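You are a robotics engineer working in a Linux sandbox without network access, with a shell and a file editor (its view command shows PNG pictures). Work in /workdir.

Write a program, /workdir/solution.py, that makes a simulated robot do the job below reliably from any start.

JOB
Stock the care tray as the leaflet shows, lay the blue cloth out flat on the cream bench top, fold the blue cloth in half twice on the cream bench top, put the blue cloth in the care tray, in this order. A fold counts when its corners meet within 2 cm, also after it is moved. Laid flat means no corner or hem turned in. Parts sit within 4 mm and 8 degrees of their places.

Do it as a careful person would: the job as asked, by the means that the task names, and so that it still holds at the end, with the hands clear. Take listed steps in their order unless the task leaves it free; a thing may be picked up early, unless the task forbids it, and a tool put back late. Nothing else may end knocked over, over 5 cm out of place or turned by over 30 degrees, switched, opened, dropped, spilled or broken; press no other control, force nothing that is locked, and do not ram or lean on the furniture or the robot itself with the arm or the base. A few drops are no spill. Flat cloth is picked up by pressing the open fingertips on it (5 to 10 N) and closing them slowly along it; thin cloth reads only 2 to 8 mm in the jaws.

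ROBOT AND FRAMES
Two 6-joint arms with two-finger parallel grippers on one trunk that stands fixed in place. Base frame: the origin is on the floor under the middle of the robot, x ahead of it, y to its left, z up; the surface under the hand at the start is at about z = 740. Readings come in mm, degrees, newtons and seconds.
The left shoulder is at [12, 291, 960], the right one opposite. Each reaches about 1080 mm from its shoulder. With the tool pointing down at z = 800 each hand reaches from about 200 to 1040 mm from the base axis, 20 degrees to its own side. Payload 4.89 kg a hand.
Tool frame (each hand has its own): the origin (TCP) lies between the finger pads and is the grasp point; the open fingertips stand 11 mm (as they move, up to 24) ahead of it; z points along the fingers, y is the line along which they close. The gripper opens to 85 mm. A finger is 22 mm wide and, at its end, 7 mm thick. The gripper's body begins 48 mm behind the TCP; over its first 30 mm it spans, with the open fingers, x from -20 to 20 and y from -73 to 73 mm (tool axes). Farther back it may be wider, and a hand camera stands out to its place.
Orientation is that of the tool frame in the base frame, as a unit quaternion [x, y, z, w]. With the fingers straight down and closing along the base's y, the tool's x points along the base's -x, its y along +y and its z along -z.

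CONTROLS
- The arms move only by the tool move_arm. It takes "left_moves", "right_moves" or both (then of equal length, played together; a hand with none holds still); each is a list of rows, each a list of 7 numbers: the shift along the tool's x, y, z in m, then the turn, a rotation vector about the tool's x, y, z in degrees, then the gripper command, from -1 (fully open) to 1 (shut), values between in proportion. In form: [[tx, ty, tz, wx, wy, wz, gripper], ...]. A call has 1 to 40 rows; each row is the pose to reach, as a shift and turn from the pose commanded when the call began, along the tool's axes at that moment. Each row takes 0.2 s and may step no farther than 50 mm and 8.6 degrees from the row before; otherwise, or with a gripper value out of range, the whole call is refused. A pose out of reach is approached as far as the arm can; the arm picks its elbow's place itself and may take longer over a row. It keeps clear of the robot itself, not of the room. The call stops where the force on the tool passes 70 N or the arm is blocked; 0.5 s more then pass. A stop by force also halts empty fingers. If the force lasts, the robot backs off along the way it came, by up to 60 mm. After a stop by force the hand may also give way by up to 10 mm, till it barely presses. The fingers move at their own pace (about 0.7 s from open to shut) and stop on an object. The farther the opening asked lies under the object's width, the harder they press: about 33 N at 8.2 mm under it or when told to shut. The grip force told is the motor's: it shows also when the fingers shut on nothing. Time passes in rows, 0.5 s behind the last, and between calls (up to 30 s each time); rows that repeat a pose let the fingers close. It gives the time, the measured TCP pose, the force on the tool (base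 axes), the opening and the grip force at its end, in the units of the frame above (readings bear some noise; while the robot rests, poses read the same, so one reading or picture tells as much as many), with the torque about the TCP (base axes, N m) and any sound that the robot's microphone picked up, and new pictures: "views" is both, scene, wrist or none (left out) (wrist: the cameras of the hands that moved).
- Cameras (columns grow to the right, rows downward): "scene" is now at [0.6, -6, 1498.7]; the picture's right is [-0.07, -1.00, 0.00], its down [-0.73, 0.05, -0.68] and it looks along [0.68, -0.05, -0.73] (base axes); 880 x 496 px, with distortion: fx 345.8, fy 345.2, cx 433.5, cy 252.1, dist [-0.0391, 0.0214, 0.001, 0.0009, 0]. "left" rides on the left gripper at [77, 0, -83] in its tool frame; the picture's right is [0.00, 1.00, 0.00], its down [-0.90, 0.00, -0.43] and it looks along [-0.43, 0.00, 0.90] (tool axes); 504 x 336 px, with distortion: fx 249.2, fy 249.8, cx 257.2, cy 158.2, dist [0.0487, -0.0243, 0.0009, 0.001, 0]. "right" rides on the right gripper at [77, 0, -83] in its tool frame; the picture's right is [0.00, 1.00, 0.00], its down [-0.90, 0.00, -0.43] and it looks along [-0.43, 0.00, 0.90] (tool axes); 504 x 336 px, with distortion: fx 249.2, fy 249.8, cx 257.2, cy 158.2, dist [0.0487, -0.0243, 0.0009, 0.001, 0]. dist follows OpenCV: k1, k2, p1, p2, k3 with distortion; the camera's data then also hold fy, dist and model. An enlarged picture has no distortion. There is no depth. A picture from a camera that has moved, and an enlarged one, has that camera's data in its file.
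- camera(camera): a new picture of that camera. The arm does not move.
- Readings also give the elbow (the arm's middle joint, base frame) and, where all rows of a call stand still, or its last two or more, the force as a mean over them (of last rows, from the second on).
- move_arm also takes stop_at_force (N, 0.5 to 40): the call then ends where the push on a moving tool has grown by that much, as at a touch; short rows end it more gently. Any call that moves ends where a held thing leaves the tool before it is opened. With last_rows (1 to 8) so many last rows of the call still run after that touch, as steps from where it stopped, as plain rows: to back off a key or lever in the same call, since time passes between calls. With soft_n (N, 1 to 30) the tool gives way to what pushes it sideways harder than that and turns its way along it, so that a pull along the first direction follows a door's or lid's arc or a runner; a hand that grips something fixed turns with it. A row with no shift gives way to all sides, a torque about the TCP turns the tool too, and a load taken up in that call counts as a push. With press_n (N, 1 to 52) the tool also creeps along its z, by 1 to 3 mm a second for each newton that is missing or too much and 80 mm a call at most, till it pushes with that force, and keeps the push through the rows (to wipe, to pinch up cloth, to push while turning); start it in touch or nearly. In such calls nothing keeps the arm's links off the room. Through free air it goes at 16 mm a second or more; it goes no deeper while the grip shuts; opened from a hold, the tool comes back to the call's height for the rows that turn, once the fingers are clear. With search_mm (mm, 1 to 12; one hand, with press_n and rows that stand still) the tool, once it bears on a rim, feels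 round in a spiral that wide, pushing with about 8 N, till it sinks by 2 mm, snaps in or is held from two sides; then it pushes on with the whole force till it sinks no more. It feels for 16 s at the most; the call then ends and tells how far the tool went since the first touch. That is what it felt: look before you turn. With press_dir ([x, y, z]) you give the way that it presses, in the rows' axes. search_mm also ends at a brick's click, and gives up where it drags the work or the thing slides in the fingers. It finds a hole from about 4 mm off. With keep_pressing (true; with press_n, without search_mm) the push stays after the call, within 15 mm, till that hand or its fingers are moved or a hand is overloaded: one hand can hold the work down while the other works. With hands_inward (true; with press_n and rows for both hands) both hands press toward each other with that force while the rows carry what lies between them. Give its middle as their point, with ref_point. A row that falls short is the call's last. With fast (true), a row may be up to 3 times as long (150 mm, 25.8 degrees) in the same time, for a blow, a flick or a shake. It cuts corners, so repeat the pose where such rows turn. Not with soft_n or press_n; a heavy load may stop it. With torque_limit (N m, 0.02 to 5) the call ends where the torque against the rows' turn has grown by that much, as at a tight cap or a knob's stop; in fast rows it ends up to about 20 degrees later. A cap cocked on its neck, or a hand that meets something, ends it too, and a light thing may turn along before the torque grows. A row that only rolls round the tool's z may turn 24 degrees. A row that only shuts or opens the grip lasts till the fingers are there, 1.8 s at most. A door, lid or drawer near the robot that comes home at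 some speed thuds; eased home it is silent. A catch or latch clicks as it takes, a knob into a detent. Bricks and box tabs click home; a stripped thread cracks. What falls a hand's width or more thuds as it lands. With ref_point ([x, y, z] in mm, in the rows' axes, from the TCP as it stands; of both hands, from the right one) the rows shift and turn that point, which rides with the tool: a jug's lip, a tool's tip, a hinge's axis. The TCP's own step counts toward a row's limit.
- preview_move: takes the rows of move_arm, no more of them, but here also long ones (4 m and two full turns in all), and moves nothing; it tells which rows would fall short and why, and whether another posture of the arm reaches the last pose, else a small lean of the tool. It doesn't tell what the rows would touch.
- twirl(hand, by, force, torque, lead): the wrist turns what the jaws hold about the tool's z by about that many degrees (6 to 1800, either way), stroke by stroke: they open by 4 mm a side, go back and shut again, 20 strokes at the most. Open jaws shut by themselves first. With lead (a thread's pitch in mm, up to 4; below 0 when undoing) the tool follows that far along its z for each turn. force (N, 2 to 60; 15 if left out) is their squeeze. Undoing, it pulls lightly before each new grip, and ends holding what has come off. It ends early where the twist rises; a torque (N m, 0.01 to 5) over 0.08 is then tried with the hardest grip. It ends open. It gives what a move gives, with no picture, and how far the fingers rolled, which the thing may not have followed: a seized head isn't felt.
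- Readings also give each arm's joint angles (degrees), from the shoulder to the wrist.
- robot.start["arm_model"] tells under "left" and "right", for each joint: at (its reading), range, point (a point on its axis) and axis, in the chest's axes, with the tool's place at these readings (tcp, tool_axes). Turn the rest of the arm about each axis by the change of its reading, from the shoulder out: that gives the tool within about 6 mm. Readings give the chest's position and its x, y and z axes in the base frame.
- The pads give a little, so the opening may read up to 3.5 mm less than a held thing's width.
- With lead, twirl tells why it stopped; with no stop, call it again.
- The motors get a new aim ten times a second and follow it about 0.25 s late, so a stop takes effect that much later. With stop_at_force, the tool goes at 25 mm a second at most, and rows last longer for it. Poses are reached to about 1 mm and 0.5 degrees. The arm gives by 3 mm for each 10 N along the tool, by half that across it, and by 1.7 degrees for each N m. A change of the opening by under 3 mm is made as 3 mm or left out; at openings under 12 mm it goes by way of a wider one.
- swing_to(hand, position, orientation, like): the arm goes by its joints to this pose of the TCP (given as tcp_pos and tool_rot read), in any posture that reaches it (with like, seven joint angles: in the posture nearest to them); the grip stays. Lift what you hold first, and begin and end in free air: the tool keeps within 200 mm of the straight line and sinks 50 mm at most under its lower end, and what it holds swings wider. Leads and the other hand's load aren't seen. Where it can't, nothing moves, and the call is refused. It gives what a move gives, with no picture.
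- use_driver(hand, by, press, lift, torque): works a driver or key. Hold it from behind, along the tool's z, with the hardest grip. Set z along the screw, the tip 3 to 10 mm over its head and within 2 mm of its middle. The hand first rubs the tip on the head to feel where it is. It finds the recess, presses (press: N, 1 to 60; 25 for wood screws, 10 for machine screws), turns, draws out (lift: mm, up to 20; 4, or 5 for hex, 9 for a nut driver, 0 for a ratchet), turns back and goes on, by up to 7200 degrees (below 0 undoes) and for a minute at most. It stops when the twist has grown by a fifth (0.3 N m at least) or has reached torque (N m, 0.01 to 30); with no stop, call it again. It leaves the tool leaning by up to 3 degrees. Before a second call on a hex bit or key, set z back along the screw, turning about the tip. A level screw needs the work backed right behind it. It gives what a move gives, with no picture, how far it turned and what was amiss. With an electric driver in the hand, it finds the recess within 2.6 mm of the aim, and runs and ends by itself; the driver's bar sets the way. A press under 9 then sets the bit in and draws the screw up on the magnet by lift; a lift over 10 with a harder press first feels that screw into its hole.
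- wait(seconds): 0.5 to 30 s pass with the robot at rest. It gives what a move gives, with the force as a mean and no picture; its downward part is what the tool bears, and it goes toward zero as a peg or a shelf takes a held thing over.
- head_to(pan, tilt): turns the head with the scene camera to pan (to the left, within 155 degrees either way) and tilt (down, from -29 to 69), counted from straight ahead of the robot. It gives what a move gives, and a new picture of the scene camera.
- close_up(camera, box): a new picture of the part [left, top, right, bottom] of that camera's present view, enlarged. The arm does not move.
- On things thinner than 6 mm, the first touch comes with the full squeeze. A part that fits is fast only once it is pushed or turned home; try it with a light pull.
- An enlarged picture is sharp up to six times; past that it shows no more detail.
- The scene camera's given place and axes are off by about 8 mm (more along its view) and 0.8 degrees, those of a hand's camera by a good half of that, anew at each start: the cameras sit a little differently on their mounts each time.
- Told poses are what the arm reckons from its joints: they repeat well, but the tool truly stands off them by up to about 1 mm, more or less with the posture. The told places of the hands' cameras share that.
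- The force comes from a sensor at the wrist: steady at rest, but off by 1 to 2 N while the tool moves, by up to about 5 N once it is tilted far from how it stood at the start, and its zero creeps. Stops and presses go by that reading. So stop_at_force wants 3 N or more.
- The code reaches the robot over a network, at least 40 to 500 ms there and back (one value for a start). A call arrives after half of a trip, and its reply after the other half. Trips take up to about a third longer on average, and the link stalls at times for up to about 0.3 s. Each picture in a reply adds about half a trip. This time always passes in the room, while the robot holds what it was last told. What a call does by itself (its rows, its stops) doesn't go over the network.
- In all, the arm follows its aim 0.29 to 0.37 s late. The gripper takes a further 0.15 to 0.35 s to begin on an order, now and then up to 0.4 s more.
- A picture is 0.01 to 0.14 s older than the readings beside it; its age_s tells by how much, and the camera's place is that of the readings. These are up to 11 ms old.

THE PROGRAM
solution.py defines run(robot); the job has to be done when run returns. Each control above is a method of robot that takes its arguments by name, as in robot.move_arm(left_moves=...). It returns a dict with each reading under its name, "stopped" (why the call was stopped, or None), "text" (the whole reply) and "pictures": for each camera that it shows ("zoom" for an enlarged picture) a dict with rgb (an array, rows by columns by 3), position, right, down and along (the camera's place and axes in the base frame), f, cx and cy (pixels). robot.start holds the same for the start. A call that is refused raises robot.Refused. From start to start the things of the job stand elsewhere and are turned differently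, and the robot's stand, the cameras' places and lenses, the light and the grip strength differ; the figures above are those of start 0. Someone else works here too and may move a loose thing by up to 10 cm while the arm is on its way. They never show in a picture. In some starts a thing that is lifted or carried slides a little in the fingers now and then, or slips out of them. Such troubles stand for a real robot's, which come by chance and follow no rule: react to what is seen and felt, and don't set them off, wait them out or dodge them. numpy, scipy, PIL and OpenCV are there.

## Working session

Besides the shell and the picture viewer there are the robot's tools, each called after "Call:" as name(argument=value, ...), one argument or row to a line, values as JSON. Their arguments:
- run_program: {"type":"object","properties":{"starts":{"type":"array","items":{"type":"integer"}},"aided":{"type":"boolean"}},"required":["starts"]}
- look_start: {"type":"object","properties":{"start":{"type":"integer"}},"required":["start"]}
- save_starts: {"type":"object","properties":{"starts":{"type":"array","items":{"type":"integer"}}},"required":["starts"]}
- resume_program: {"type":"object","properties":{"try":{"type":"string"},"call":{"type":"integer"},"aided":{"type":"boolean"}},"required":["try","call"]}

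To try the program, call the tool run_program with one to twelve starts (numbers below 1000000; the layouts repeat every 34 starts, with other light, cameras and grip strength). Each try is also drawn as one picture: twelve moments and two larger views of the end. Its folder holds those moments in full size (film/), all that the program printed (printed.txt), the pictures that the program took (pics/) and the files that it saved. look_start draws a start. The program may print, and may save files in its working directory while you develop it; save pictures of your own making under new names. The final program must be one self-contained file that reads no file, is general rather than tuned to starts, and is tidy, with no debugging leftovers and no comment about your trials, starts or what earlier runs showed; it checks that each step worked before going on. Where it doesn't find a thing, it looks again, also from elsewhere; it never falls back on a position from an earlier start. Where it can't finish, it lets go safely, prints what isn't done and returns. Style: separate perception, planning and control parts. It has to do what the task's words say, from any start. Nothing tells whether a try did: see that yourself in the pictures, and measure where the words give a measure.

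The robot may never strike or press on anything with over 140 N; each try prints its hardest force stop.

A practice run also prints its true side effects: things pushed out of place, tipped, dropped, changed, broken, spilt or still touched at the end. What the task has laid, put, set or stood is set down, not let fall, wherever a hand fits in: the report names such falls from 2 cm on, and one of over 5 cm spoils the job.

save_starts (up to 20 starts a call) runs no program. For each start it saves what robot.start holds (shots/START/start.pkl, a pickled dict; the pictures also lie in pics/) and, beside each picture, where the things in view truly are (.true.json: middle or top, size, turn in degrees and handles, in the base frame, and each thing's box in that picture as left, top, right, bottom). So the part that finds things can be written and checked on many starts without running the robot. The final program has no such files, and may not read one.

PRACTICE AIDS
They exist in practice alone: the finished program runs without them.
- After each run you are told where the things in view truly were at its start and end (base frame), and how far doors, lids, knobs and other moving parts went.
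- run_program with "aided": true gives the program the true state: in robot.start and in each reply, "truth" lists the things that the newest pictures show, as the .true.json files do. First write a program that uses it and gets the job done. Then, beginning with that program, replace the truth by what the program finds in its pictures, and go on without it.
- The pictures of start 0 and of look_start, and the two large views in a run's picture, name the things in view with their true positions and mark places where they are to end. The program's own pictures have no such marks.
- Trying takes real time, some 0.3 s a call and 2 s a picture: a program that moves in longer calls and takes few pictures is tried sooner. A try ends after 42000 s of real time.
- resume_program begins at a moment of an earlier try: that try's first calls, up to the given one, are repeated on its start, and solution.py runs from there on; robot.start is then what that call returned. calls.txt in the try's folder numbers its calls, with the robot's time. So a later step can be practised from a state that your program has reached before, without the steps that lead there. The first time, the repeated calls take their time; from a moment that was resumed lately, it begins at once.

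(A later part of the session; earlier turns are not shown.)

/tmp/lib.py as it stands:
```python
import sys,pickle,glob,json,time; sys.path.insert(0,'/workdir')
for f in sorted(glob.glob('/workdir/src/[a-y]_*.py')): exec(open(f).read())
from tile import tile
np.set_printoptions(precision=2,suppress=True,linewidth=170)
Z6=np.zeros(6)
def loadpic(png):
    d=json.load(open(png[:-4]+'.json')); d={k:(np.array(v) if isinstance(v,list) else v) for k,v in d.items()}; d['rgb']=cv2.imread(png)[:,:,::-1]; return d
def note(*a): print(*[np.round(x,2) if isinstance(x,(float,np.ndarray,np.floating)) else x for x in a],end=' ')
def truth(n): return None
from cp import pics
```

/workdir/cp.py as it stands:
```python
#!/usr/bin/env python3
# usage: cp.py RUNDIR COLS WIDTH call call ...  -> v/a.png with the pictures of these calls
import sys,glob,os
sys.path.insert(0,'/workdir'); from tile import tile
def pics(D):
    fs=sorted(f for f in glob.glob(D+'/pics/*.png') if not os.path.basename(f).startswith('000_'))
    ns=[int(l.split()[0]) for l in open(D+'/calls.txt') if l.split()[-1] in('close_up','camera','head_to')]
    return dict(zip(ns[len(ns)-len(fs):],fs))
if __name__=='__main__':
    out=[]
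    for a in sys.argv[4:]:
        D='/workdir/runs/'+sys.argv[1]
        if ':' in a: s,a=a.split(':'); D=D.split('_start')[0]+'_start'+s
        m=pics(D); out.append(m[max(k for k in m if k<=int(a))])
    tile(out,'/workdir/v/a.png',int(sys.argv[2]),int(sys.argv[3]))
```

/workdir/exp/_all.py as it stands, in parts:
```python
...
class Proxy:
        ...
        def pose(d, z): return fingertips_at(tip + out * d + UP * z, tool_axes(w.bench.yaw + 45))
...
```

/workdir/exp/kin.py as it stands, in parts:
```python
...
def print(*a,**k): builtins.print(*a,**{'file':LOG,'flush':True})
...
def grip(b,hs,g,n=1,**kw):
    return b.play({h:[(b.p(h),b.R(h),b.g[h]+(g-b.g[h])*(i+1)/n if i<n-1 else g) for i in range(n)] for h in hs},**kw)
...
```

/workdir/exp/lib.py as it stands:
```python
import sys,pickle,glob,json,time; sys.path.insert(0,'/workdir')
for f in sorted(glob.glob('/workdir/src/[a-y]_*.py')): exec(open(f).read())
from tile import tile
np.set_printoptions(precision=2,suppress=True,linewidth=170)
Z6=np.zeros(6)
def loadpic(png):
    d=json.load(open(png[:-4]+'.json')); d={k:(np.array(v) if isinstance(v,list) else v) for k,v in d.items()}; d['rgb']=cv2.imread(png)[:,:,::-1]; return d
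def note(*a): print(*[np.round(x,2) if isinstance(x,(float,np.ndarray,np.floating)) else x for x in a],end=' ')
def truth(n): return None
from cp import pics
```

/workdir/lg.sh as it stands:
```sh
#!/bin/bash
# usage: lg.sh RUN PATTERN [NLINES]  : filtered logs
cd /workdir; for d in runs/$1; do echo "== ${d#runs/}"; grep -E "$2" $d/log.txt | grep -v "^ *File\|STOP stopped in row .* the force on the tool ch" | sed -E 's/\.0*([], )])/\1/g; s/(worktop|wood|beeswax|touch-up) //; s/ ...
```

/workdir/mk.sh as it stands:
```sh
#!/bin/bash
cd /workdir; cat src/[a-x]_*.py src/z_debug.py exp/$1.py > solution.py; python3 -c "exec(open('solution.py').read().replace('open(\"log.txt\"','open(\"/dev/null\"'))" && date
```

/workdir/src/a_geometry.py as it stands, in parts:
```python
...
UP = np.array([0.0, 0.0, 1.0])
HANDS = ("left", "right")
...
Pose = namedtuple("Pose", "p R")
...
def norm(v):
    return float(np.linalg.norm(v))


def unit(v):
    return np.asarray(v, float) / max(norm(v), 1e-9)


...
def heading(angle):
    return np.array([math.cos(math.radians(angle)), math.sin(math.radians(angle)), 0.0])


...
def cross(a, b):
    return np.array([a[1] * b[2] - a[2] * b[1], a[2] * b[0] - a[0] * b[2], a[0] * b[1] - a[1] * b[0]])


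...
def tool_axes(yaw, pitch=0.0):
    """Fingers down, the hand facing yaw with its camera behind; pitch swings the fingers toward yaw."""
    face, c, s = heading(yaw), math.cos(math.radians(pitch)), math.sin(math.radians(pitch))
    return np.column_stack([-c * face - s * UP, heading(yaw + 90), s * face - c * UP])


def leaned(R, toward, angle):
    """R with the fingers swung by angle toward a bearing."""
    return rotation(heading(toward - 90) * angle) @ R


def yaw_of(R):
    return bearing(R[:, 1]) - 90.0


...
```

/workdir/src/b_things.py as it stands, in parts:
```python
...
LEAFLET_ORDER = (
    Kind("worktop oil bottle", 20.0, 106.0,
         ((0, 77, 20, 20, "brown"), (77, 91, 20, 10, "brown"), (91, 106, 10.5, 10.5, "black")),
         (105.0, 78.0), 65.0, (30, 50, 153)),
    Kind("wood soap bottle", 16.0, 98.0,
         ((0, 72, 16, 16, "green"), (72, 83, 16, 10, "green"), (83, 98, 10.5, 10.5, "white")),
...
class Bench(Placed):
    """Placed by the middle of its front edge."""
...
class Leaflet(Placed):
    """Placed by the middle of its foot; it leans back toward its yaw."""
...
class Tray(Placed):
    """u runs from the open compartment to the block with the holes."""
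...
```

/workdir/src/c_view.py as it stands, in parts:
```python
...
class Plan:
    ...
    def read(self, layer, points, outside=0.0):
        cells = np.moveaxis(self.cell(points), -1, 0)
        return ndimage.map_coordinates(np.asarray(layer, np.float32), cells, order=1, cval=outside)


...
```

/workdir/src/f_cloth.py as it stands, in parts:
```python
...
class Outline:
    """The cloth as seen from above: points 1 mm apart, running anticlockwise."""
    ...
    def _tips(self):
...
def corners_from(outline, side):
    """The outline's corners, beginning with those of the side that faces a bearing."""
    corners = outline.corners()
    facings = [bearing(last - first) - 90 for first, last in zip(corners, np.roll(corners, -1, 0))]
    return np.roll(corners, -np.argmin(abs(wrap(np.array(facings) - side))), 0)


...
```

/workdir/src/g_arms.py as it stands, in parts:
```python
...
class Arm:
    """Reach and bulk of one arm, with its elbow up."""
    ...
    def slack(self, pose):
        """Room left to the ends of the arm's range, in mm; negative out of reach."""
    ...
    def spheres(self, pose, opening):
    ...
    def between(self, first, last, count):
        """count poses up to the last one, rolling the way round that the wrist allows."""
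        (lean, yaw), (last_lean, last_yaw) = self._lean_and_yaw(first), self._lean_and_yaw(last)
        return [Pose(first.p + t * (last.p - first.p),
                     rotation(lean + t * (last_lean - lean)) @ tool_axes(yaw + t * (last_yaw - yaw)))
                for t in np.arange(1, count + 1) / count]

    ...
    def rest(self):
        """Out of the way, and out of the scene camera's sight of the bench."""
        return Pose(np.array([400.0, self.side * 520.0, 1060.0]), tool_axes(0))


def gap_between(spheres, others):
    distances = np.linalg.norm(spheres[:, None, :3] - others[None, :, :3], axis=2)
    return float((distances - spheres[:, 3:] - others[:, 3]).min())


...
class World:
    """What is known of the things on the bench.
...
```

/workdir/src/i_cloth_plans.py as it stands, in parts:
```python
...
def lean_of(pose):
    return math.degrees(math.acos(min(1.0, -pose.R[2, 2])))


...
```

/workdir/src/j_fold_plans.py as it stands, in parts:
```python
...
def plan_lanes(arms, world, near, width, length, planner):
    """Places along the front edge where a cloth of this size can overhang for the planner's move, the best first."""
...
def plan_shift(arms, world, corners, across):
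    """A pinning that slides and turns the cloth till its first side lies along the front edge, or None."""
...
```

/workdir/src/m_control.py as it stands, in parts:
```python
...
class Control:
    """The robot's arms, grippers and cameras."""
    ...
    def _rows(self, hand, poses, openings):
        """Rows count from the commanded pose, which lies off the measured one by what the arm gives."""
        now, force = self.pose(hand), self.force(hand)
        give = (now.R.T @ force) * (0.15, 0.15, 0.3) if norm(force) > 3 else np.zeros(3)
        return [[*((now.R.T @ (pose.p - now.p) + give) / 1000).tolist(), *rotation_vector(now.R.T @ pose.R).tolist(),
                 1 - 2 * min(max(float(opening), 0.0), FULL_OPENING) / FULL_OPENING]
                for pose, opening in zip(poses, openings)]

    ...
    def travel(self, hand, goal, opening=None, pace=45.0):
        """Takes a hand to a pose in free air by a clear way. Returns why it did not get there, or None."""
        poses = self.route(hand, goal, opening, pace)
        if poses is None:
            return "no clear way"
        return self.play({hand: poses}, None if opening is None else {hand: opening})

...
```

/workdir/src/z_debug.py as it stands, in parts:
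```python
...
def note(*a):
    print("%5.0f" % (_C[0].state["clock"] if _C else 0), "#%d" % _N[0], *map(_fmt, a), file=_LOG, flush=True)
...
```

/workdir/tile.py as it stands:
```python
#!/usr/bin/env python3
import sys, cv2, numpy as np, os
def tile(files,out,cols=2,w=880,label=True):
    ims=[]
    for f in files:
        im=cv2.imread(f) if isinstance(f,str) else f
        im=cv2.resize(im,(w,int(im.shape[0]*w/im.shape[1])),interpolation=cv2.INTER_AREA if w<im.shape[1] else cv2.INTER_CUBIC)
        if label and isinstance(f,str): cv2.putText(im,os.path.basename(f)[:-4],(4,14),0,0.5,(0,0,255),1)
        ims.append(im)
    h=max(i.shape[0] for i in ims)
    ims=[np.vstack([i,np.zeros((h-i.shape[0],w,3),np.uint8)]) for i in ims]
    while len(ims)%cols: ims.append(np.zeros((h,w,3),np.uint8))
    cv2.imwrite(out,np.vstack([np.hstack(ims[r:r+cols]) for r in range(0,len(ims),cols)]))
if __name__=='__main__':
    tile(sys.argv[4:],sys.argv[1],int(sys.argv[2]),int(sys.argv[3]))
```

```bash
cd /workdir && cat > exp/t_meet.py <<'E'
exec(open('/workdir/exp/lib.py').read()); note=lambda *a: None
def load(run):
    mounts,refs,pl,st,_=pickle.load(open('runs/%s/cal.pkl'%run,'rb'))
    w=World(); w.bench,w.tray,w.leaflet=Bench(*pl[0]),Tray(*pl[1]),Leaflet(*pl[2]); w.stocked=list(LEAFLET_ORDER)
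    return w,{h:Arm(h,st) for h in HANDS}
def outl(run,n):
    o=Outline.__new__(Outline); o.points=np.load('runs/%s/cl_%02d.npy'%(run,n)); o.centre=o.points.mean(0); o.area=cv2.contourArea(o.points[:,:2].astype(np.float32)); o.tips=o._tips(); return o
def worst(arms,pl,pr,op=0):
    A,B=arms['left'].spheres(pl,op),arms['right'].spheres(pr,op)
    D=np.linalg.norm(A[:,None,:3]-B[None,:,:3],axis=2)-A[:,3:]-B[:,3]
    return round(D.min()),np.unravel_index(D.argmin(),D.shape)
if __name__=='__main__':
    run='072_start43'; w,arms=load(run); o=outl(run,12)
    ch=[corners_from(o,s) for s in (w.bench.yaw+150,w.bench.yaw+210)]
    L=plan_lanes(arms,w,o.centre,290,290,plan_fold); print(L)
    for c in ch:
        sh=plan_shift(arms,w,c,L[0])
        if sh:
            print(sh[0])
            for pl,pr in zip(sh[1]['left'],sh[1]['right']): print(pl.p,round(yaw_of(pl.R)),round(lean_of(pl)),pr.p,round(yaw_of(pr.R)),round(lean_of(pr)),worst(arms,pl,pr))
            pl,pr=[Pose(sh[1][h][0].p+UP*50,sh[1][h][0].R) for h in HANDS]; print(worst(arms,pl,pr),worst(arms,pl,Pose(pr.p+(-10,-37,14),pr.R)))
E
python3 exp/t_meet.py
```

```text
[np.float64(161.40699228948122), np.float64(173.40699228948122), np.float64(149.40699228948122), np.float64(185.40699228948122)]
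22.083029245585927
[944.   324.37 764.  ] -6 0 [599.37 297.7  764.  ] 8 0 (25, (np.int64(6), np.int64(20)))
[924.64 330.41 764.  ] 3 0 [587.98 252.04 764.  ] 17 0 (68, (np.int64(6), np.int64(22)))
[901.25 335.66 764.  ] 11 0 [580.28 207.37 764.  ] 25 0 (108, (np.int64(6), np.int64(24)))
[874.01 339.52 764.  ] 20 0 [576.08 164.25 764.  ] 34 0 (151, (np.int64(6), np.int64(24)))
[843.16 341.42 764.  ] 29 0 [575.1  123.19 764.  ] 43 0 (172, (np.int64(21), np.int64(23)))
[809.05 340.84 764.  ] 37 0 [577.    84.65 764.  ] 51 0 (186, (np.int64(21), np.int64(23)))
(7, (np.int64(6), np.int64(21))) (16, (np.int64(6), np.int64(22)))
38.97458833900055
[756.27 489.18 764.  ] 41 0 [787.23 155.57 764.71] 38 4 (220, (np.int64(31), np.int64(47)))
[768.53 466.13 764.  ] 31 0 [742.51 131.34 764.  ] 29 0 (219, (np.int64(31), np.int64(47)))
[780.24 438.32 764.  ] 22 0 [699.05 112.48 764.  ] 19 0 (215, (np.int64(21), np.int64(23)))
[792.54 405.91 764.  ] 12 0 [658.42  98.05 764.  ] 10 0 (202, (np.int64(21), np.int64(23)))
[799.2  369.19 764.  ] 3 0 [615.87  87.84 764.  ] 0 0 (189, (np.int64(21), np.int64(23)))
[804.45 328.55 764.  ] -7 0 [577.    81.51 764.  ] -9 0 (178, (np.int64(21), np.int64(23)))
(220, (np.int64(31), np.int64(47))) (253, (np.int64(31), np.int64(47)))
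```

```bash
cd /workdir && cat > exp/m2.py <<'E'
def run(robot):
    world = World(); c = Control(robot, world); c.rest(); out = []; rng = np.random.default_rng(int(robot.start["left_tcp_pos"][0])); t = time.time(); A = c.arms
    gap = lambda P: gap_between(*[A[h].spheres(p, 20) for h, p in zip(HANDS, P)])
    while time.time() - t < 500 and len(out) < 900:
        m = np.array([rng.uniform(520, 900), rng.uniform(-250, 450), rng.uniform(765, 1000)])
        d = heading(rng.uniform(0, 180)) * rng.uniform(30, 170) + UP * rng.normal(0, 30)
        R = [leaned(tool_axes(rng.uniform(-120, 120)), rng.uniform(-180, 180), abs(rng.normal(0, 25))) for h in HANDS]
        B = [Pose(m + d, R[0]), Pose(m - d, R[1])]
        away = unit(heading(rng.uniform(40, 140)) + UP * rng.normal(0, .3))
        P = [[Pose(B[0].p + away * s, R[0]), Pose(B[1].p - away * s, R[1])] for s in np.arange(120, -40, -1.5)]
        G = np.array([gap(p) for p in P[::4]])
        if G[0] < 60 or G.min() > -10: continue
        G = np.array([gap(p) for p in P]); i = np.argmax(G < 55); P = P[i:i + 32]
        if len(P) < 32 or min(A[h].slack(p[k]) for p in (P[0], P[-1]) for k, h in enumerate(HANDS)) < 10: continue
        path = [A[h].between(c.pose(h), P[0][k], 8) + [p[k] for p in P] for k, h in enumerate(HANDS)]
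        if min(gap(p) for p in list(zip(*path))[:7]) < 50: continue
        try: r = robot.preview_move(**{h + "_moves": c._rows(h, path[k], [20] * 40) for k, h in enumerate(HANDS)})
        except robot.Refused as e: note("REF", str(e)); continue
        out.append(([[tuple(p) for p in q] for q in path], r["text"]))
    pickle.dump((out, robot.start), open("map.pkl", "wb")); note(len(out))
E
./mk.sh m2
```

```text
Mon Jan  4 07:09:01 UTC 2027
```

Call:
run_program(
  starts=[0,1],
  aided=true,
)

```text
start 0: the program ran to its end; ended at 246 s after 902 calls; force stops 0; side effects: none; picture: runs/073_start0/film.png
truly, at the start (base frame, mm): care tray middle [657.0, -250.0, 760.0], turned -94.0 degrees; worktop oil bottle middle [721.0, -503.0, 793.0], turned 64.0 degrees; wood soap bottle middle [525.0, -538.0, 789.0], turned -122.0 degrees; beeswax jar middle [616.0, -499.0, 766.0], turned 174.0 degrees; touch-up stick middle [866.0, -277.0, 775.0], turned 145.0 degrees; touch-up pen middle [886.0, -156.0, 776.0], turned -83.0 degrees; blue cloth middle [673.0, 76.0, 758.0], its own corners [[610.0, 171.0, 741.0], [649.0, 75.0, 741.0], [789.0, 17.0, 741.0], [631.0, 72.0, 782.0]], 20% lying open; cream bench top top [880.0, -100.0, 740.0], turned -90.0 degrees; care tray top [661.0, -204.0, 746.0], turned -94.0 degrees
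truly, at the end (base frame, mm): care tray middle [657.0, -250.0, 760.0], turned -94.0 degrees; worktop oil bottle middle [721.0, -503.0, 793.0], turned 64.0 degrees; wood soap bottle middle [525.0, -538.0, 789.0], turned -122.0 degrees; beeswax jar middle [616.0, -499.0, 766.0], turned 174.0 degrees; touch-up stick middle [866.0, -277.0, 775.0], turned 145.0 degrees; touch-up pen middle [886.0, -156.0, 776.0], turned -83.0 degrees; blue cloth middle [673.0, 76.0, 758.0], its own corners [[610.0, 171.0, 741.0], [649.0, 75.0, 741.0], [789.0, 17.0, 741.0], [631.0, 72.0, 782.0]], 20% lying open; cream bench top top [880.0, -100.0, 740.0], turned -90.0 degrees; care tray top [661.0, -204.0, 746.0], turned -94.0 degrees

start 1: the program ran to its end; ended at 156 s after 902 calls; force stops 0; side effects: none; picture: runs/073_start1/film.png
truly, at the start (base frame, mm): care tray middle [660.0, -220.0, 760.0], turned -90.0 degrees; worktop oil bottle middle [703.0, -525.0, 793.0], turned -90.0 degrees; wood soap bottle middle [539.0, -427.0, 789.0], turned -2.0 degrees; beeswax jar middle [886.0, -215.0, 766.0], turned -69.0 degrees; touch-up stick middle [895.0, -307.0, 775.0], turned -139.0 degrees; touch-up pen middle [897.0, -132.0, 776.0], turned -73.0 degrees; blue cloth middle [661.0, 143.0, 757.0], its own corners [[657.0, 269.0, 741.0], [666.0, 164.0, 740.0], [752.0, 32.0, 741.0], [601.0, 159.0, 741.0]], 26% lying open; cream bench top top [880.0, -50.0, 740.0], turned -90.0 degrees; care tray top [660.0, -174.0, 746.0], turned -90.0 degrees
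truly, at the end (base frame, mm): care tray middle [660.0, -220.0, 760.0], turned -90.0 degrees; worktop oil bottle middle [703.0, -525.0, 793.0], turned -90.0 degrees; wood soap bottle middle [539.0, -427.0, 789.0], turned -2.0 degrees; beeswax jar middle [886.0, -215.0, 766.0], turned -69.0 degrees; touch-up stick middle [895.0, -307.0, 775.0], turned -139.0 degrees; touch-up pen middle [897.0, -132.0, 776.0], turned -73.0 degrees; blue cloth middle [661.0, 143.0, 757.0], its own corners [[657.0, 269.0, 741.0], [666.0, 164.0, 740.0], [752.0, 32.0, 741.0], [601.0, 159.0, 741.0]], 26% lying open; cream bench top top [880.0, -50.0, 740.0], turned -90.0 degrees; care tray top [660.0, -174.0, 746.0], turned -90.0 degrees
```

```bash
cd /workdir && python3 final.py use >/dev/null; cat > exp/t_meet2.py <<'E'
exec(open('/workdir/exp/lib.py').read()); import re, collections
names=['up']*6+['elbI','elb','elb']+['fore']*8+['w1']*4+['w2']*3+['w3']*2+['body']*4+['cam']*2+['back']*2+['fing']*14
data=[]
for s in (0,1):
    out,st=pickle.load(open('runs/073_start%d/map.pkl'%s,'rb')); arms={h:Arm(h,st) for h in HANDS}
    for path,txt in out:
        m=re.findall(r'row (\d+): the arm would meet the other arm',txt); other=re.findall(r'row (\d+): (?!the arm would meet the other arm)',txt)
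        if other: continue
        k=min(map(int,m))-1 if m else 40
        data.append((arms,[[Pose(*p) for p in q] for q in path],k))
if __name__=='__main__':
    print(out[0][1][:600]); print(len(data),collections.Counter(min(k,9) if k<40 else 40 for _,_,k in data))
    T=collections.defaultdict(list)
    for arms,path,k in data:
        if k<9: continue
        A,B=[arms[h].spheres(path[i][min(k,39)],85) for i,h in enumerate(HANDS)]
        D=np.linalg.norm(A[:,None,:3]-B[None,:,:3],axis=2)-A[:,3:]-B[:,3]; i,j=np.unravel_index(D.argmin(),D.shape)
        T[tuple(sorted((names[i],names[j])))].append((D.min(),k<40))
    for key,v in sorted(T.items()):
        v=np.array(v); hit=v[v[:,1]>0,0]
        if len(v)>3: print(key,len(v),len(hit),np.percentile(hit,(10,50,90,100)).round() if len(hit) else '')
E
python3 exp/t_meet2.py
```

```text
every row is in reach
1799 Counter({40: 1799})
('back', 'body') 21 0 
('back', 'cam') 60 0 
('back', 'fing') 25 0 
('back', 'w1') 11 0 
('back', 'w2') 30 0 
('back', 'w3') 36 0 
('body', 'cam') 209 0 
('body', 'fing') 160 0 
('body', 'w1') 9 0 
('body', 'w2') 34 0 
('body', 'w3') 28 0 
('cam', 'cam') 87 0 
('cam', 'fing') 163 0 
('cam', 'w1') 7 0 
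('cam', 'w2') 58 0 
('cam', 'w3') 69 0 
('elbI', 'w3') 8 0 
('fing', 'fing') 62 0 
('fing', 'w1') 8 0 
('fing', 'w2') 28 0 
('fing', 'w3') 38 0 
('fore', 'w3') 4 0 
('up', 'w2') 5 0 
('up', 'w3') 6 0 
('w1', 'w2') 17 0 
('w1', 'w3') 65 0 
('w2', 'w2') 89 0 
('w2', 'w3') 312 0 
('w3', 'w3') 142 0 
```

```bash
cd /workdir && cat > exp/m2.py <<'E'
def run(robot):
    world = World(); c = Control(robot, world); c.rest(); out = []; rng = np.random.default_rng(int(robot.start["left_tcp_pos"][0])); t = time.time(); A = c.arms
    gap = lambda P: gap_between(*[A[h].spheres(p, 0) for h, p in zip(HANDS, P)])
    c.grip(HANDS, 0.0)
    rR = lambda: leaned(tool_axes(rng.uniform(-120, 120)), rng.uniform(-180, 180), abs(rng.normal(0, 22)))
    while time.time() - t < 500 and len(out) < 1400:
        k = int(rng.integers(2)); h, o = HANDS[k], HANDS[1 - k]
        F = Pose(np.array([rng.uniform(480, 830), rng.uniform(-250, 450), rng.uniform(900, 980)]), rR())
        if A[h].slack(F) < 15 or A[h].spheres(F, 0)[:, 0].max() > 900: continue
        if c.travel(h, F): c.rest(); continue
        F = c.pose(h); n = 0
        for _ in range(300):
            d = heading(rng.uniform(-20, 200)) * rng.uniform(60, 420) * (2 * k - 1) + UP * rng.normal(-30, 50); R = rR()
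            away = unit(heading(rng.uniform(40, 140)) + UP * rng.normal(0, .3)) * (2 * k - 1)
            P = [Pose(F.p + d + away * s, R) for s in np.arange(240, -80, -3.)]
            g = lambda p: gap((F, p)[::1 - 2 * k])
            G = np.array([g(p) for p in P[::6]])
            if G[0] < 65 or G.min() > -10: continue
            G = np.array([g(p) for p in P]); i = np.argmax(G < 60); P = P[i:i + 32]
            if len(P) < 32 or min(A[o].slack(p) for p in (P[0], P[-1])) < 10: continue
            path = A[o].between(c.pose(o), P[0], 8) + P
            if min(g(p) for p in path[:7]) < 50: continue
            try: r = robot.preview_move(**{o + "_moves": c._rows(o, path, [0] * 40)})
            except robot.Refused as e: note("REF", str(e)); continue
            out.append(([[tuple(F)] * 40, [tuple(p) for p in path]][::1 - 2 * k], r["text"])); n += 1
            if n == 25: break
        c.rest()
    pickle.dump((out, robot.start), open("map.pkl", "wb")); note(len(out))
E
./mk.sh m2
```

```text
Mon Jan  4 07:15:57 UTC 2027
```

Call:
run_program(
  starts=[6,7],
  aided=true,
)

```text
start 6: the program ran to its end; ended at 494 s after 787 calls; force stops 0; side effects: none; picture: runs/074_start6/film.png
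truly, at the start (base frame, mm): care tray middle [684.0, -160.0, 760.0], turned -91.0 degrees; worktop oil bottle middle [868.0, -189.0, 793.0], turned -43.0 degrees; wood soap bottle middle [795.0, -368.0, 789.0], turned -171.0 degrees; beeswax jar middle [632.0, -370.0, 766.0], turned -156.0 degrees; touch-up stick middle [781.0, -466.0, 775.0], turned -48.0 degrees; touch-up pen middle [936.0, -128.0, 776.0], turned -121.0 degrees; blue cloth middle [698.0, 180.0, 756.0], its own corners [[686.0, 300.0, 743.0], [708.0, 211.0, 741.0], [780.0, 75.0, 741.0], [709.0, 238.0, 779.0]], 24% lying open; cream bench top top [930.0, 0.0, 740.0], turned -90.0 degrees; care tray top [684.0, -114.0, 746.0], turned -91.0 degrees
truly, at the end (base frame, mm): care tray middle [684.0, -160.0, 760.0], turned -91.0 degrees; worktop oil bottle middle [868.0, -189.0, 793.0], turned -43.0 degrees; wood soap bottle middle [795.0, -368.0, 789.0], turned -171.0 degrees; beeswax jar middle [632.0, -370.0, 766.0], turned -156.0 degrees; touch-up stick middle [781.0, -466.0, 775.0], turned -48.0 degrees; touch-up pen middle [936.0, -128.0, 776.0], turned -121.0 degrees; blue cloth middle [698.0, 180.0, 756.0], its own corners [[686.0, 300.0, 743.0], [708.0, 211.0, 741.0], [780.0, 75.0, 741.0], [709.0, 238.0, 779.0]], 24% lying open; cream bench top top [930.0, 0.0, 740.0], turned -90.0 degrees; care tray top [684.0, -114.0, 746.0], turned -91.0 degrees

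start 7: the program ran to its end; ended at 470 s after 839 calls; force stops 0; side effects: none; picture: runs/074_start7/film.png
truly, at the start (base frame, mm): care tray middle [670.0, -243.0, 760.0], turned -86.0 degrees; worktop oil bottle middle [684.0, -526.0, 793.0], turned 28.0 degrees; wood soap bottle middle [839.0, -501.0, 789.0], turned 20.0 degrees; beeswax jar middle [863.0, -422.0, 766.0], turned 20.0 degrees; touch-up stick middle [657.0, -445.0, 775.0], turned 121.0 degrees; touch-up pen middle [848.0, -135.0, 776.0], turned -67.0 degrees; blue cloth middle [777.0, 96.0, 757.0], its own corners [[780.0, 212.0, 741.0], [757.0, 107.0, 741.0], [841.0, -46.0, 754.0], [720.0, 149.0, 745.0]], 27% lying open; cream bench top top [930.0, -100.0, 740.0], turned -90.0 degrees; care tray top [667.0, -197.0, 746.0], turned -86.0 degrees
truly, at the end (base frame, mm): care tray middle [670.0, -243.0, 760.0], turned -86.0 degrees; worktop oil bottle middle [684.0, -526.0, 793.0], turned 28.0 degrees; wood soap bottle middle [839.0, -501.0, 789.0], turned 20.0 degrees; beeswax jar middle [863.0, -422.0, 766.0], turned 20.0 degrees; touch-up stick middle [657.0, -445.0, 775.0], turned 121.0 degrees; touch-up pen middle [848.0, -135.0, 776.0], turned -67.0 degrees; blue cloth middle [777.0, 96.0, 757.0], its own corners [[780.0, 212.0, 741.0], [757.0, 107.0, 741.0], [841.0, -46.0, 754.0], [720.0, 149.0, 745.0]], 27% lying open; cream bench top top [930.0, -100.0, 740.0], turned -90.0 degrees; care tray top [667.0, -197.0, 746.0], turned -86.0 degrees
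```

```bash
cd /workdir && python3 final.py use >/dev/null; sed -i 's/for s in (0,1)/for s in (6,7)/; s/073_/074_/; s/,85) for/,0) for/' exp/t_meet2.py; python3 exp/t_meet2.py
```

```text
every row is in reach
1495 Counter({40: 794, 9: 701})
('back', 'body') 15 3 [-11.  -9.  -8.  -8.]
('back', 'cam') 61 4 [-16. -14. -12. -11.]
('back', 'fing') 46 6 [-20. -14.  -7.  -6.]
('back', 'w2') 14 12 [-3.  1.  9. 10.]
('back', 'w3') 15 13 [-6.  2.  4. 10.]
('body', 'cam') 138 11 [-22. -20.  -8.  -7.]
('body', 'fing') 64 12 [-22. -15.  -8.  -7.]
('body', 'w1') 4 1 [16. 16. 16. 16.]
('body', 'w2') 21 15 [-8. -3.  3.  7.]
('body', 'w3') 16 13 [-8. -4.  2.  3.]
('cam', 'cam') 79 3 [-22. -15.  -8.  -6.]
('cam', 'fing') 154 14 [-23. -15.  -9.  -8.]
('cam', 'up') 4 4 [ 4. 13. 28. 33.]
('cam', 'w1') 10 7 [-12.  -7.  -5.  -4.]
('cam', 'w2') 36 21 [-16.  -7.  -2.   1.]
('cam', 'w3') 87 60 [-17. -10.  -5.  -2.]
('elbI', 'w2') 4 4 [ 1. 12. 22. 24.]
('elbI', 'w3') 20 18 [17. 26. 38. 39.]
('fing', 'fing') 56 1 [-22. -22. -22. -22.]
('fing', 'w2') 9 6 [-2.  0.  4.  4.]
('fing', 'w3') 34 25 [-6. -1.  5.  9.]
('fore', 'w3') 7 3 [-4.  2.  3.  3.]
('up', 'w1') 6 2 [-17. -16. -15. -14.]
('up', 'w2') 14 5 [-12.  -5.  24.  26.]
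('up', 'w3') 28 20 [-17.  -5.  28.  43.]
('w1', 'w2') 14 9 [-12. -11.  -9.  -9.]
('w1', 'w3') 50 33 [-12.  -9.  -1.   1.]
('w2', 'w2') 82 59 [-14.  -9.  -1.   2.]
('w2', 'w3') 303 232 [-12.  -5.   1.   8.]
('w3', 'w3') 88 73 [-11.  -6.  -2.   2.]
```

```bash
cd /workdir && cat > exp/t_meet3.py <<'E'
exec(open('/workdir/exp/t_meet2.py').read().split("if __name__")[0])
rows=[]
for arms,path,k in data:
    if k<9 or k>=40: continue
    S=[arms[h].spheres(path[i][k],0) for i,h in enumerate(HANDS)]
    for A,B in (S,S[::-1]):
        D=np.linalg.norm(A[:,None,:3]-B[None,:,:3],axis=2)-A[:,3:]-B[:,3]
        if D[9:,9:].min()>14 and D[:9].min()<60:
            j=np.unravel_index(D[:9].argmin(),D[:9].shape)[1]
            inw=unit(A[6,:3]-A[8,:3]); al=unit(A[5,:3]-A[0,:3]); d=B[j,:3]-A[5,:3]
            rows.append((d@al,d@inw,abs(d@np.cross(al,inw)),B[j,3],D[:9].min(),A,B))
R=np.array([r[:5] for r in rows]); print(R[np.argsort(R[:,0])].round().astype(int).tolist())
for o,r in ((150,62),(165,75),(175,75),(185,70),(170,80),(190,65)):
    g=[]
    for *_,A,B in rows:
        A=A.copy(); A[6,:3]=A[8,:3]+unit(A[6,:3]-A[8,:3])*o; A[6,3]=r; g.append(gap_between(A[:9],B))
    print(o,r,np.percentile(g,(0,10,50,90,100)).round())
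E
python3 exp/t_meet3.py
```

```text
[[-423, 62, 75, 25, 10], [-418, 80, 71, 20, 25], [-410, 89, 51, 20, 22], [-392, 97, 12, 25, 16], [-364, 105, 57, 44, 16], [-354, 80, 74, 17, 31], [-344, 12, 88, 25, 2], [-299, 96, 6, 44, -1], [-275, 86, 37, 44, -10], [-266, 121, 11, 44, 16], [-261, 80, 22, 44, -22], [-261, 57, 67, 44, -17], [-253, 82, 35, 44, -16], [-250, 8, 98, 44, -8], [-227, 103, 68, 44, 21], [-220, 85, 9, 44, -14], [-207, 78, 47, 44, -8], [-195, 80, 30, 44, -17], [-179, 114, 30, 44, 12], [-175, 23, 94, 44, -9], [-161, 43, 88, 44, -8], [-159, 60, 88, 44, 1], [-156, 26, 83, 44, -18], [-150, 2, 97, 44, -7], [-147, 65, 60, 44, -14], [-141, 78, 36, 44, -16], [-140, 95, 16, 44, -5], [-133, 53, 80, 44, -3], [-111, 88, 84, 44, 18], [-73, 50, 123, 44, 27], [-72, 117, 85, 44, 39], [-62, 17, 129, 44, 26], [-62, 69, 96, 25, 33], [-61, 103, 106, 44, 43], [-40, 101, 104, 44, 37], [-37, 108, 100, 44, 37], [-27, 137, 47, 44, 30], [-25, 64, 117, 44, 24], [-23, 123, 91, 44, 39], [-22, 121, 93, 44, 39], [-19, 140, 62, 44, 37], [-7, 91, 108, 44, 28], [-5, 95, 95, 44, 21], [-2, 75, 117, 44, 27], [-1, 134, 44, 44, 24], [8, 53, 121, 44, 22], [11, 114, 83, 44, 26], [13, 118, 69, 44, 21], [18, 138, 9, 44, 21], [18, 111, 84, 44, 25], [28, 101, 88, 44, 23], [29, 29, 116, 44, 14], [31, 98, 85, 44, 19], [39, 52, 101, 44, 10], [40, 63, 94, 44, 8], [47, 98, 74, 44, 17], [57, 96, 49, 44, 7], [89, 52, 35, 44, -2]]
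150 62 [-22. -15.  17.  37.  43.]
165 75 [-22. -17.   0.  22.  31.]
175 75 [-27. -17.  -4.  20.  31.]
185 70 [-28. -17.  -4.  20.  31.]
170 80 [-29. -17.  -5.  19.  31.]
190 65 [-25. -17.  -3.  21.  31.]
```

```bash
cd /workdir && W=150 ./lg.sh '072_start37' 'STOCKED|FLAT|FACT|SMOOTH|SPREAD|SCRAPE|TRAIL|CLASP|GAP|BOTCH|SHORT|NOWAY|DONE|LOST|site|STOP' 100 | sed 's/None//; s/False//' | cut -c1-110; W=120 ./lg.sh '072_start35' 'CLASP|SHORT|GAP (fold|stow)|scooped'; W=120 ./lg.sh '072_start41' 'CLASP|SHORT|GAP (fold|stow)|scooped'
```

```text
== 072_start37
551 #380 SMOOTH -126.9  19.0
560 #382    SHORT {'right': '[-1.5,-12.2,2.6]'} (right hand out of reach, approached as far as the arm can: ro
561 #383    SHORT {'left': '[75.2,-18.1,-23.4]'} (left hand out of reach, approached as far as the arm can: ro
565 #385    SHORT {'left': '[98,-23.8,30.4]'} (left hand out of reach, approached as far as the arm can: row 4
576 #396 FACT 0.98  sides [267,279,290,287] skew 32 blunt [-1,3,1,4]
576 #396 SMOOTH -220  19.1
604 #415 FACT 0.98  sides [267,280,290,286] skew 31.2 blunt [-2,4,1,3]
604 #415 SCRAPE 3.50 () ()
604 #415 SPREAD (([916.4,452.6] 88 0.86) ([707.3,653.5] 102.3 0.71)) 290 
604 #415 SPREAD (([504.1,453.2] 88.1 0.76) ([707.3,653.5] 102.3 0.71)) 285.3 True
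646 #435 FACT 0.96  sides [261,288,283,279] skew 21.5 blunt [-1,3,-2,-2]
646 #435 SMOOTH -127.1  19.0
655 #437    SHORT {'right': '[-2.4,-11.7,4.1]'} (right hand out of reach, approached as far as the arm can: ro
656 #438    SHORT {'left': '[62.3,-14.7,-19.2]'} (left hand out of reach, approached as far as the arm can: ro
659 #440    SHORT {'left': '[104.4,-25.2,30]'} (left hand out of reach, approached as far as the arm can: row 
670 #451 FACT 0.96  sides [260,288,282,280] skew 22 blunt [-1,4,-1,-2]
670 #451 SMOOTH -217.1  19.0
697 #470 FACT 1  sides [268,284,292,287] skew 21.4 blunt [-1,4,-0,1]
697 #470 SMOOTH -47.9  19.0
726 #489 FACT 1  sides [270,288,293,288] skew 18.2 blunt [-1,6,-1,1]
726 #489 SMOOTH -217.9  19.0
753 #508 FACT 1  sides [272,283,293,289] skew 21 blunt [-1,11,-0,2]
753 #508 SCRAPE 10.8 (189.3 177.3 165.3 153.3) ( True)
782 #519 FACT 1  sides [286,290,287,269] skew -20.8 blunt [11,1,-1,-2]
804 #530 FACT 0.88  sides [249,293,251,284] skew -5.26 blunt [13,-0,-0,4]
827 #541 FACT 1.01  sides [289,289,290,284] skew -9.41 blunt [6,1,-1,4]
827 #541 SMOOTH -178.7  19.7
850 #554 FACT 1.02  sides [290,292,291,289] skew -6.05 blunt [4,0,0,4]
850 #554 SMOOTH 0.67  19.0
874 #567 FACT 1.02  sides [291,290,290,290] skew -5.67 blunt [4,1,1,3]
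874 #567 FLAT
900 #581 FACT 1.02  sides [291,290,291,289] skew -7.06 blunt [3,-0,0,3]
900 #581 GAP shifted sil [291,292,291,294] [290,291,289,291] 3.07 1.02
920 #592 FACT 1.01  sides [283,291,291,289] skew -12.5 blunt [12,-0,1,3]
920 #592 CLASP 63.5 [[-18,334],[-8,45],[274,40],[274,332]] true 
959 #609 GAP fold sil [294,146,297,148] [296,140,297,141] 3.23 0.52
987 #620 GAP shifted sil [144,295,144,293] [138,297,140,294] 3.37 0.51
1009 #637 CLASP 77.3 [[-16,145],[-18,6],[277,-2],[280,136]] true 
1048 #654 GAP fold sil [157,146,148,145] [154,140,150,140] 4.25 0.27
1080 #665 GAP shifted sil [144,142,146,162] [136,141,142,160] 5.22 0.26
1101 #679 CLASP 129.3 [[-18,179],[-16,41],[141,51],[127,187]] true 
1146 #696 GAP stow sil [146,145,146,166] [136,143,142,162] 8.59 0.27
1146 #696 BOTCHED it does not lie folded in the tray
1148 #699 TRAIL [719.5,146.2,742] 100 0.86 (left)
1182 #711 TRAIL [464.5,303.8,742] 98.2 0.93 
1182 #711 TRAIL [590.9,401.3,742] 99.1 0.90 (left)
1214 #722 TRAIL [610.4,411,742] 142.5 0.90 (left)
1244 #733 TRAIL [621.7,404.3,742] 85.3 0.90 (left)
1273 #744 SPREAD (([537.4,468.4] 95.5 0.93) ([806.2,524.9] 52 0.90)) 274.7 True
1314 #762 FACT 0.88  sides [269,285,264,262] skew -61.2 blunt [15,1,1,-5]
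1314 #762 SCRAPE 14.7 (189.3 177.3 165.3 153.3) (True True)
1341 #773 FACT 0.94  sides [280,280,265,279] skew -53 blunt [10,-1,-1,-2]
1362 #784 FACT 0.84  sides [248,282,239,279] skew -25.1 blunt [24,-0,1,4]
1384 #795 FACT 0.98  sides [284,280,290,280] skew -39.1 blunt [11,2,2,-1]
1384 #795 SMOOTH 2.25  19.0
1407 #808 FACT 1  sides [284,286,291,278] skew -30.9 blunt [11,1,2,-1]
1407 #808 SMOOTH -175.3  19.0
1430 #824 FACT 1  sides [285,286,290,284] skew -27.7 blunt [12,-0,2,1]
1430 #824 SMOOTH 3.96  19.0
1453 #837 FACT 1  sides [285,287,291,283] skew -28.9 blunt [13,1,3,-1]
1453 #837 SMOOTH 4.24  19.0
1475 #850 FACT 1  sides [284,287,291,281] skew -29.1 blunt [13,2,2,0]
1475 #850 SCRAPE 13.2 (189.3 177.3 165.3 153.3) (True True)
1496 #861 FACT 0.99  sides [284,290,283,281] skew -30.2 blunt [13,1,2,-1]
1516 #872 FACT 0.87  sides [254,286,248,283] skew -15.5 blunt [23,1,2,4]
1538 #883 FACT 1  sides [285,284,291,283] skew -31.9 blunt [14,1,2,0]
1538 #883 SMOOTH -176.6  19.0
1561 #896 FACT 1  sides [287,286,287,286] skew -23.7 blunt [11,1,2,2]
1561 #896 SMOOTH 3.46  19.0
1585 #909 FACT 1.01  sides [285,289,291,283] skew -27.1 blunt [12,1,2,0]
1585 #909 SMOOTH 3.10  19.0
1613 #925 FACT 1.01  sides [285,288,290,284] skew -27.4 blunt [12,1,3,-0]
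1613 #925 SMOOTH -269.2  19.0
1637 #938 FACT 1.01  sides [285,289,291,284] skew -27.6 blunt [13,0,2,-0]
1637 #938 SPREAD (([782.4,523.4] 95.6 0.92) ([491.8,520.9] 86.6 0.94)) 290.6 True
1680 #955 FACT 0.95  sides [275,289,266,269] skew 7.38 blunt [9,7,-0,-1]
1680 #955 SMOOTH -213.8  19.0
1710 #974 FACT 1.01  sides [285,287,290,284] skew 6.29 blunt [6,7,-0,5]
1710 #974 SMOOTH -28.5  19.0
1733 #987 FACT 1.01  sides [290,294,288,282] skew -3.55 blunt [7,-0,1,4]
1733 #987 SMOOTH -119.2  25.8
1760 #1006 FACT 1.01  sides [289,294,288,283] skew -0.71 blunt [6,1,-0,4]
1760 #1006 SMOOTH -206.8  20.5
1784 #1022 FACT 1.02  sides [293,293,290,285] skew -0.62 blunt [6,1,-1,4]
1784 #1022 FLAT
1809 #1033 FACT 0.99  sides [290,294,277,286] skew 0.98 blunt [7,1,4,3]
1809 #1033 GAP shifted sil [284,279,291,293] [294,277,286,290] 9.20 0.99
1835 #1047 FACT 1  sides [286,295,278,281] skew 1.60 blunt [8,0,2,9]
1835 #1047 CLASP 63.5 [[-7,321],[-12,40],[274,34],[270,329]] true 
1872 #1064 GAP fold sil [297,145,296,145] [294,137,298,143] 5.28 0.52
1899 #1075 GAP shifted sil [144,296,143,296] [141,295,139,291] 4.41 0.51
1906 #1077    NOWAY left [534.5,328.8,813.4] [446.8,345.3,841]
1921 #1088 GAP shifted sil [144,297,144,292] [141,295,139,287] 5.66 0.51
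1944 #1105 CLASP 135.8 [[-16,161],[-16,23],[277,12],[278,152]] true 
1983 #1122 GAP fold sil [146,146,150,149] [144,146,148,144] 2.42 0.26
2012 #1133 GAP shifted sil [148,148,147,145] [148,149,145,142] 2.64 0.26
2033 #1144 GAP shifted sil [149,148,150,144] [147,148,146,142] 2.45 0.26
2056 #1158 CLASP 130.1 [[-18,132],[-16,-11],[127,-14],[130,133]] true 
2098 #1175 GAP stow sil [151,149,147,151] [153,147,144,145] 5.38 0.27
2098 #1175 DONE
== 072_start35
682 #465    SHORT {'left': '[-2.5,-0.3,-3.8]', 'right': '[-0.6,-0.6,-21.9]'} (right hand out of reach, approached as far
818 #554 CLASP 21.9 [[-16,322],[-13,39],[272,24],[275,314]] true None
831 #560 scooped (10/46 -0/40)
852 #571 GAP fold sil [295,138,302,145] [293,137,303,142] 4.01 0.51
898 #596 CLASP 15.8 [[-15,165],[-19,25],[274,13],[288,147]] true None
910 #602 scooped (0/40 10/40)
931 #613 GAP fold sil [149,152,149,145] [142,150,147,142] 3.75 0.27
978 #641 CLASP 25.8 [[-14,178],[-16,37],[132,36],[128,182]] true None
990 #647 scooped (-0/40 10/40)
1020 #658 GAP stow sil [144,144,147,149] [143,141,145,146] 2.29 0.26
== 072_start41
622 #418 CLASP 9.47 [[-6,350],[-20,65],[273,73],[272,361]] true None
635 #424 scooped (10/33 10/26)
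657 #435 GAP fold sil [293,142,299,146] [289,140,301,140] 4.42 0.51
704 #460 CLASP 4 [[-20,201],[-15,68],[273,51],[281,190]] true None
716 #466    SHORT {'left': '[-24.1,0.2,-16.1]', 'right': '[-24.5,0.3,-18.9]'} (left hand out of reach, approached as far
770 #499 CLASP 4 [[-18,196],[-12,65],[270,62],[271,201]] true None
784 #505 scooped (-10/26 0/26)
839 #537 CLASP 6.94 [[-17,204],[-10,69],[281,59],[285,197]] true None
853 #543 scooped (-0/33 10/33)
875 #554 GAP fold sil [146,146,150,147] [141,151,147,148] 5.92 0.26
920 #579 CLASP 15.2 [[-18,207],[-18,64],[129,60],[129,211]] true None
935 #585 scooped (-10/26 -0/26)
965 #596 GAP stow sil [147,151,147,155] [144,146,144,150] 3.18 0.27
```

```bash
cd /workdir && W=150 ./lg.sh '072_start42' 'FLAT|CLASP|GAP|scooped'; cat p.py; ls runs/072_start42/pics | tail -12 | grep png | tr '\n' ' '; ls runs/072_start35/pics | tail -8 | grep png | tr '\n' ' '
```

```text
== 072_start42
464 #288 FLAT
494 #299 GAP shifted sil [290,280,289,291] [289,279,287,288] 3.12 0.99
517 #313 CLASP 10.5 [[-16,329],[-6,46],[271,53],[271,340]] true None
535 #319 scooped (10/33 -0/26)
558 #330 GAP fold sil [291,143,297,143] [294,138,304,141] 7.09 0.51
587 #341 GAP shifted sil [142,299,147,284] [137,301,141,283] 5.58 0.50
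611 #355 CLASP 4 [[-18,186],[-18,45],[273,39],[283,174]] true None
627 #361 scooped (-0/26 10/26)
650 #372 GAP fold sil [147,148,149,148] [143,147,147,148] 2.91 0.26
677 #383 GAP shifted sil [148,144,146,150] [148,142,139,151] 2.86 0.26
701 #397 CLASP 15.6 [[-18,188],[-9,46],[137,51],[126,198]] true None
716 #403 scooped (-10/33 -0/26)
749 #414 GAP stow sil [151,150,146,147] [150,146,146,143] 3.38 0.27
import sys; sys.path.insert(0,'/workdir')
from cp import pics; from tile import tile
out=[]
for a in sys.argv[3:]:
    import glob
    r,c=a.split(':'); m=pics(glob.glob('/workdir/runs/'+r+'*')[0])
    for c in c.split(','): out.append(m[max(k for k in m if k<=int(c))])
tile(out,'/workdir/v/a.png',int(sys.argv[1]),int(sys.argv[2]))
442_zoom.png 446_left.png 447_right.png 452_scene.png 459_right.png 460_zoom.png 696_right.png 702_scene.png 709_right.png 710_zoom.png 
```

```bash
cd /workdir && python3 p.py 4 400 072_start42:288,330,372,414 072_start35:658 072_start33:572 072_start34:666 072_start41:596
```

```text
(no output)
```

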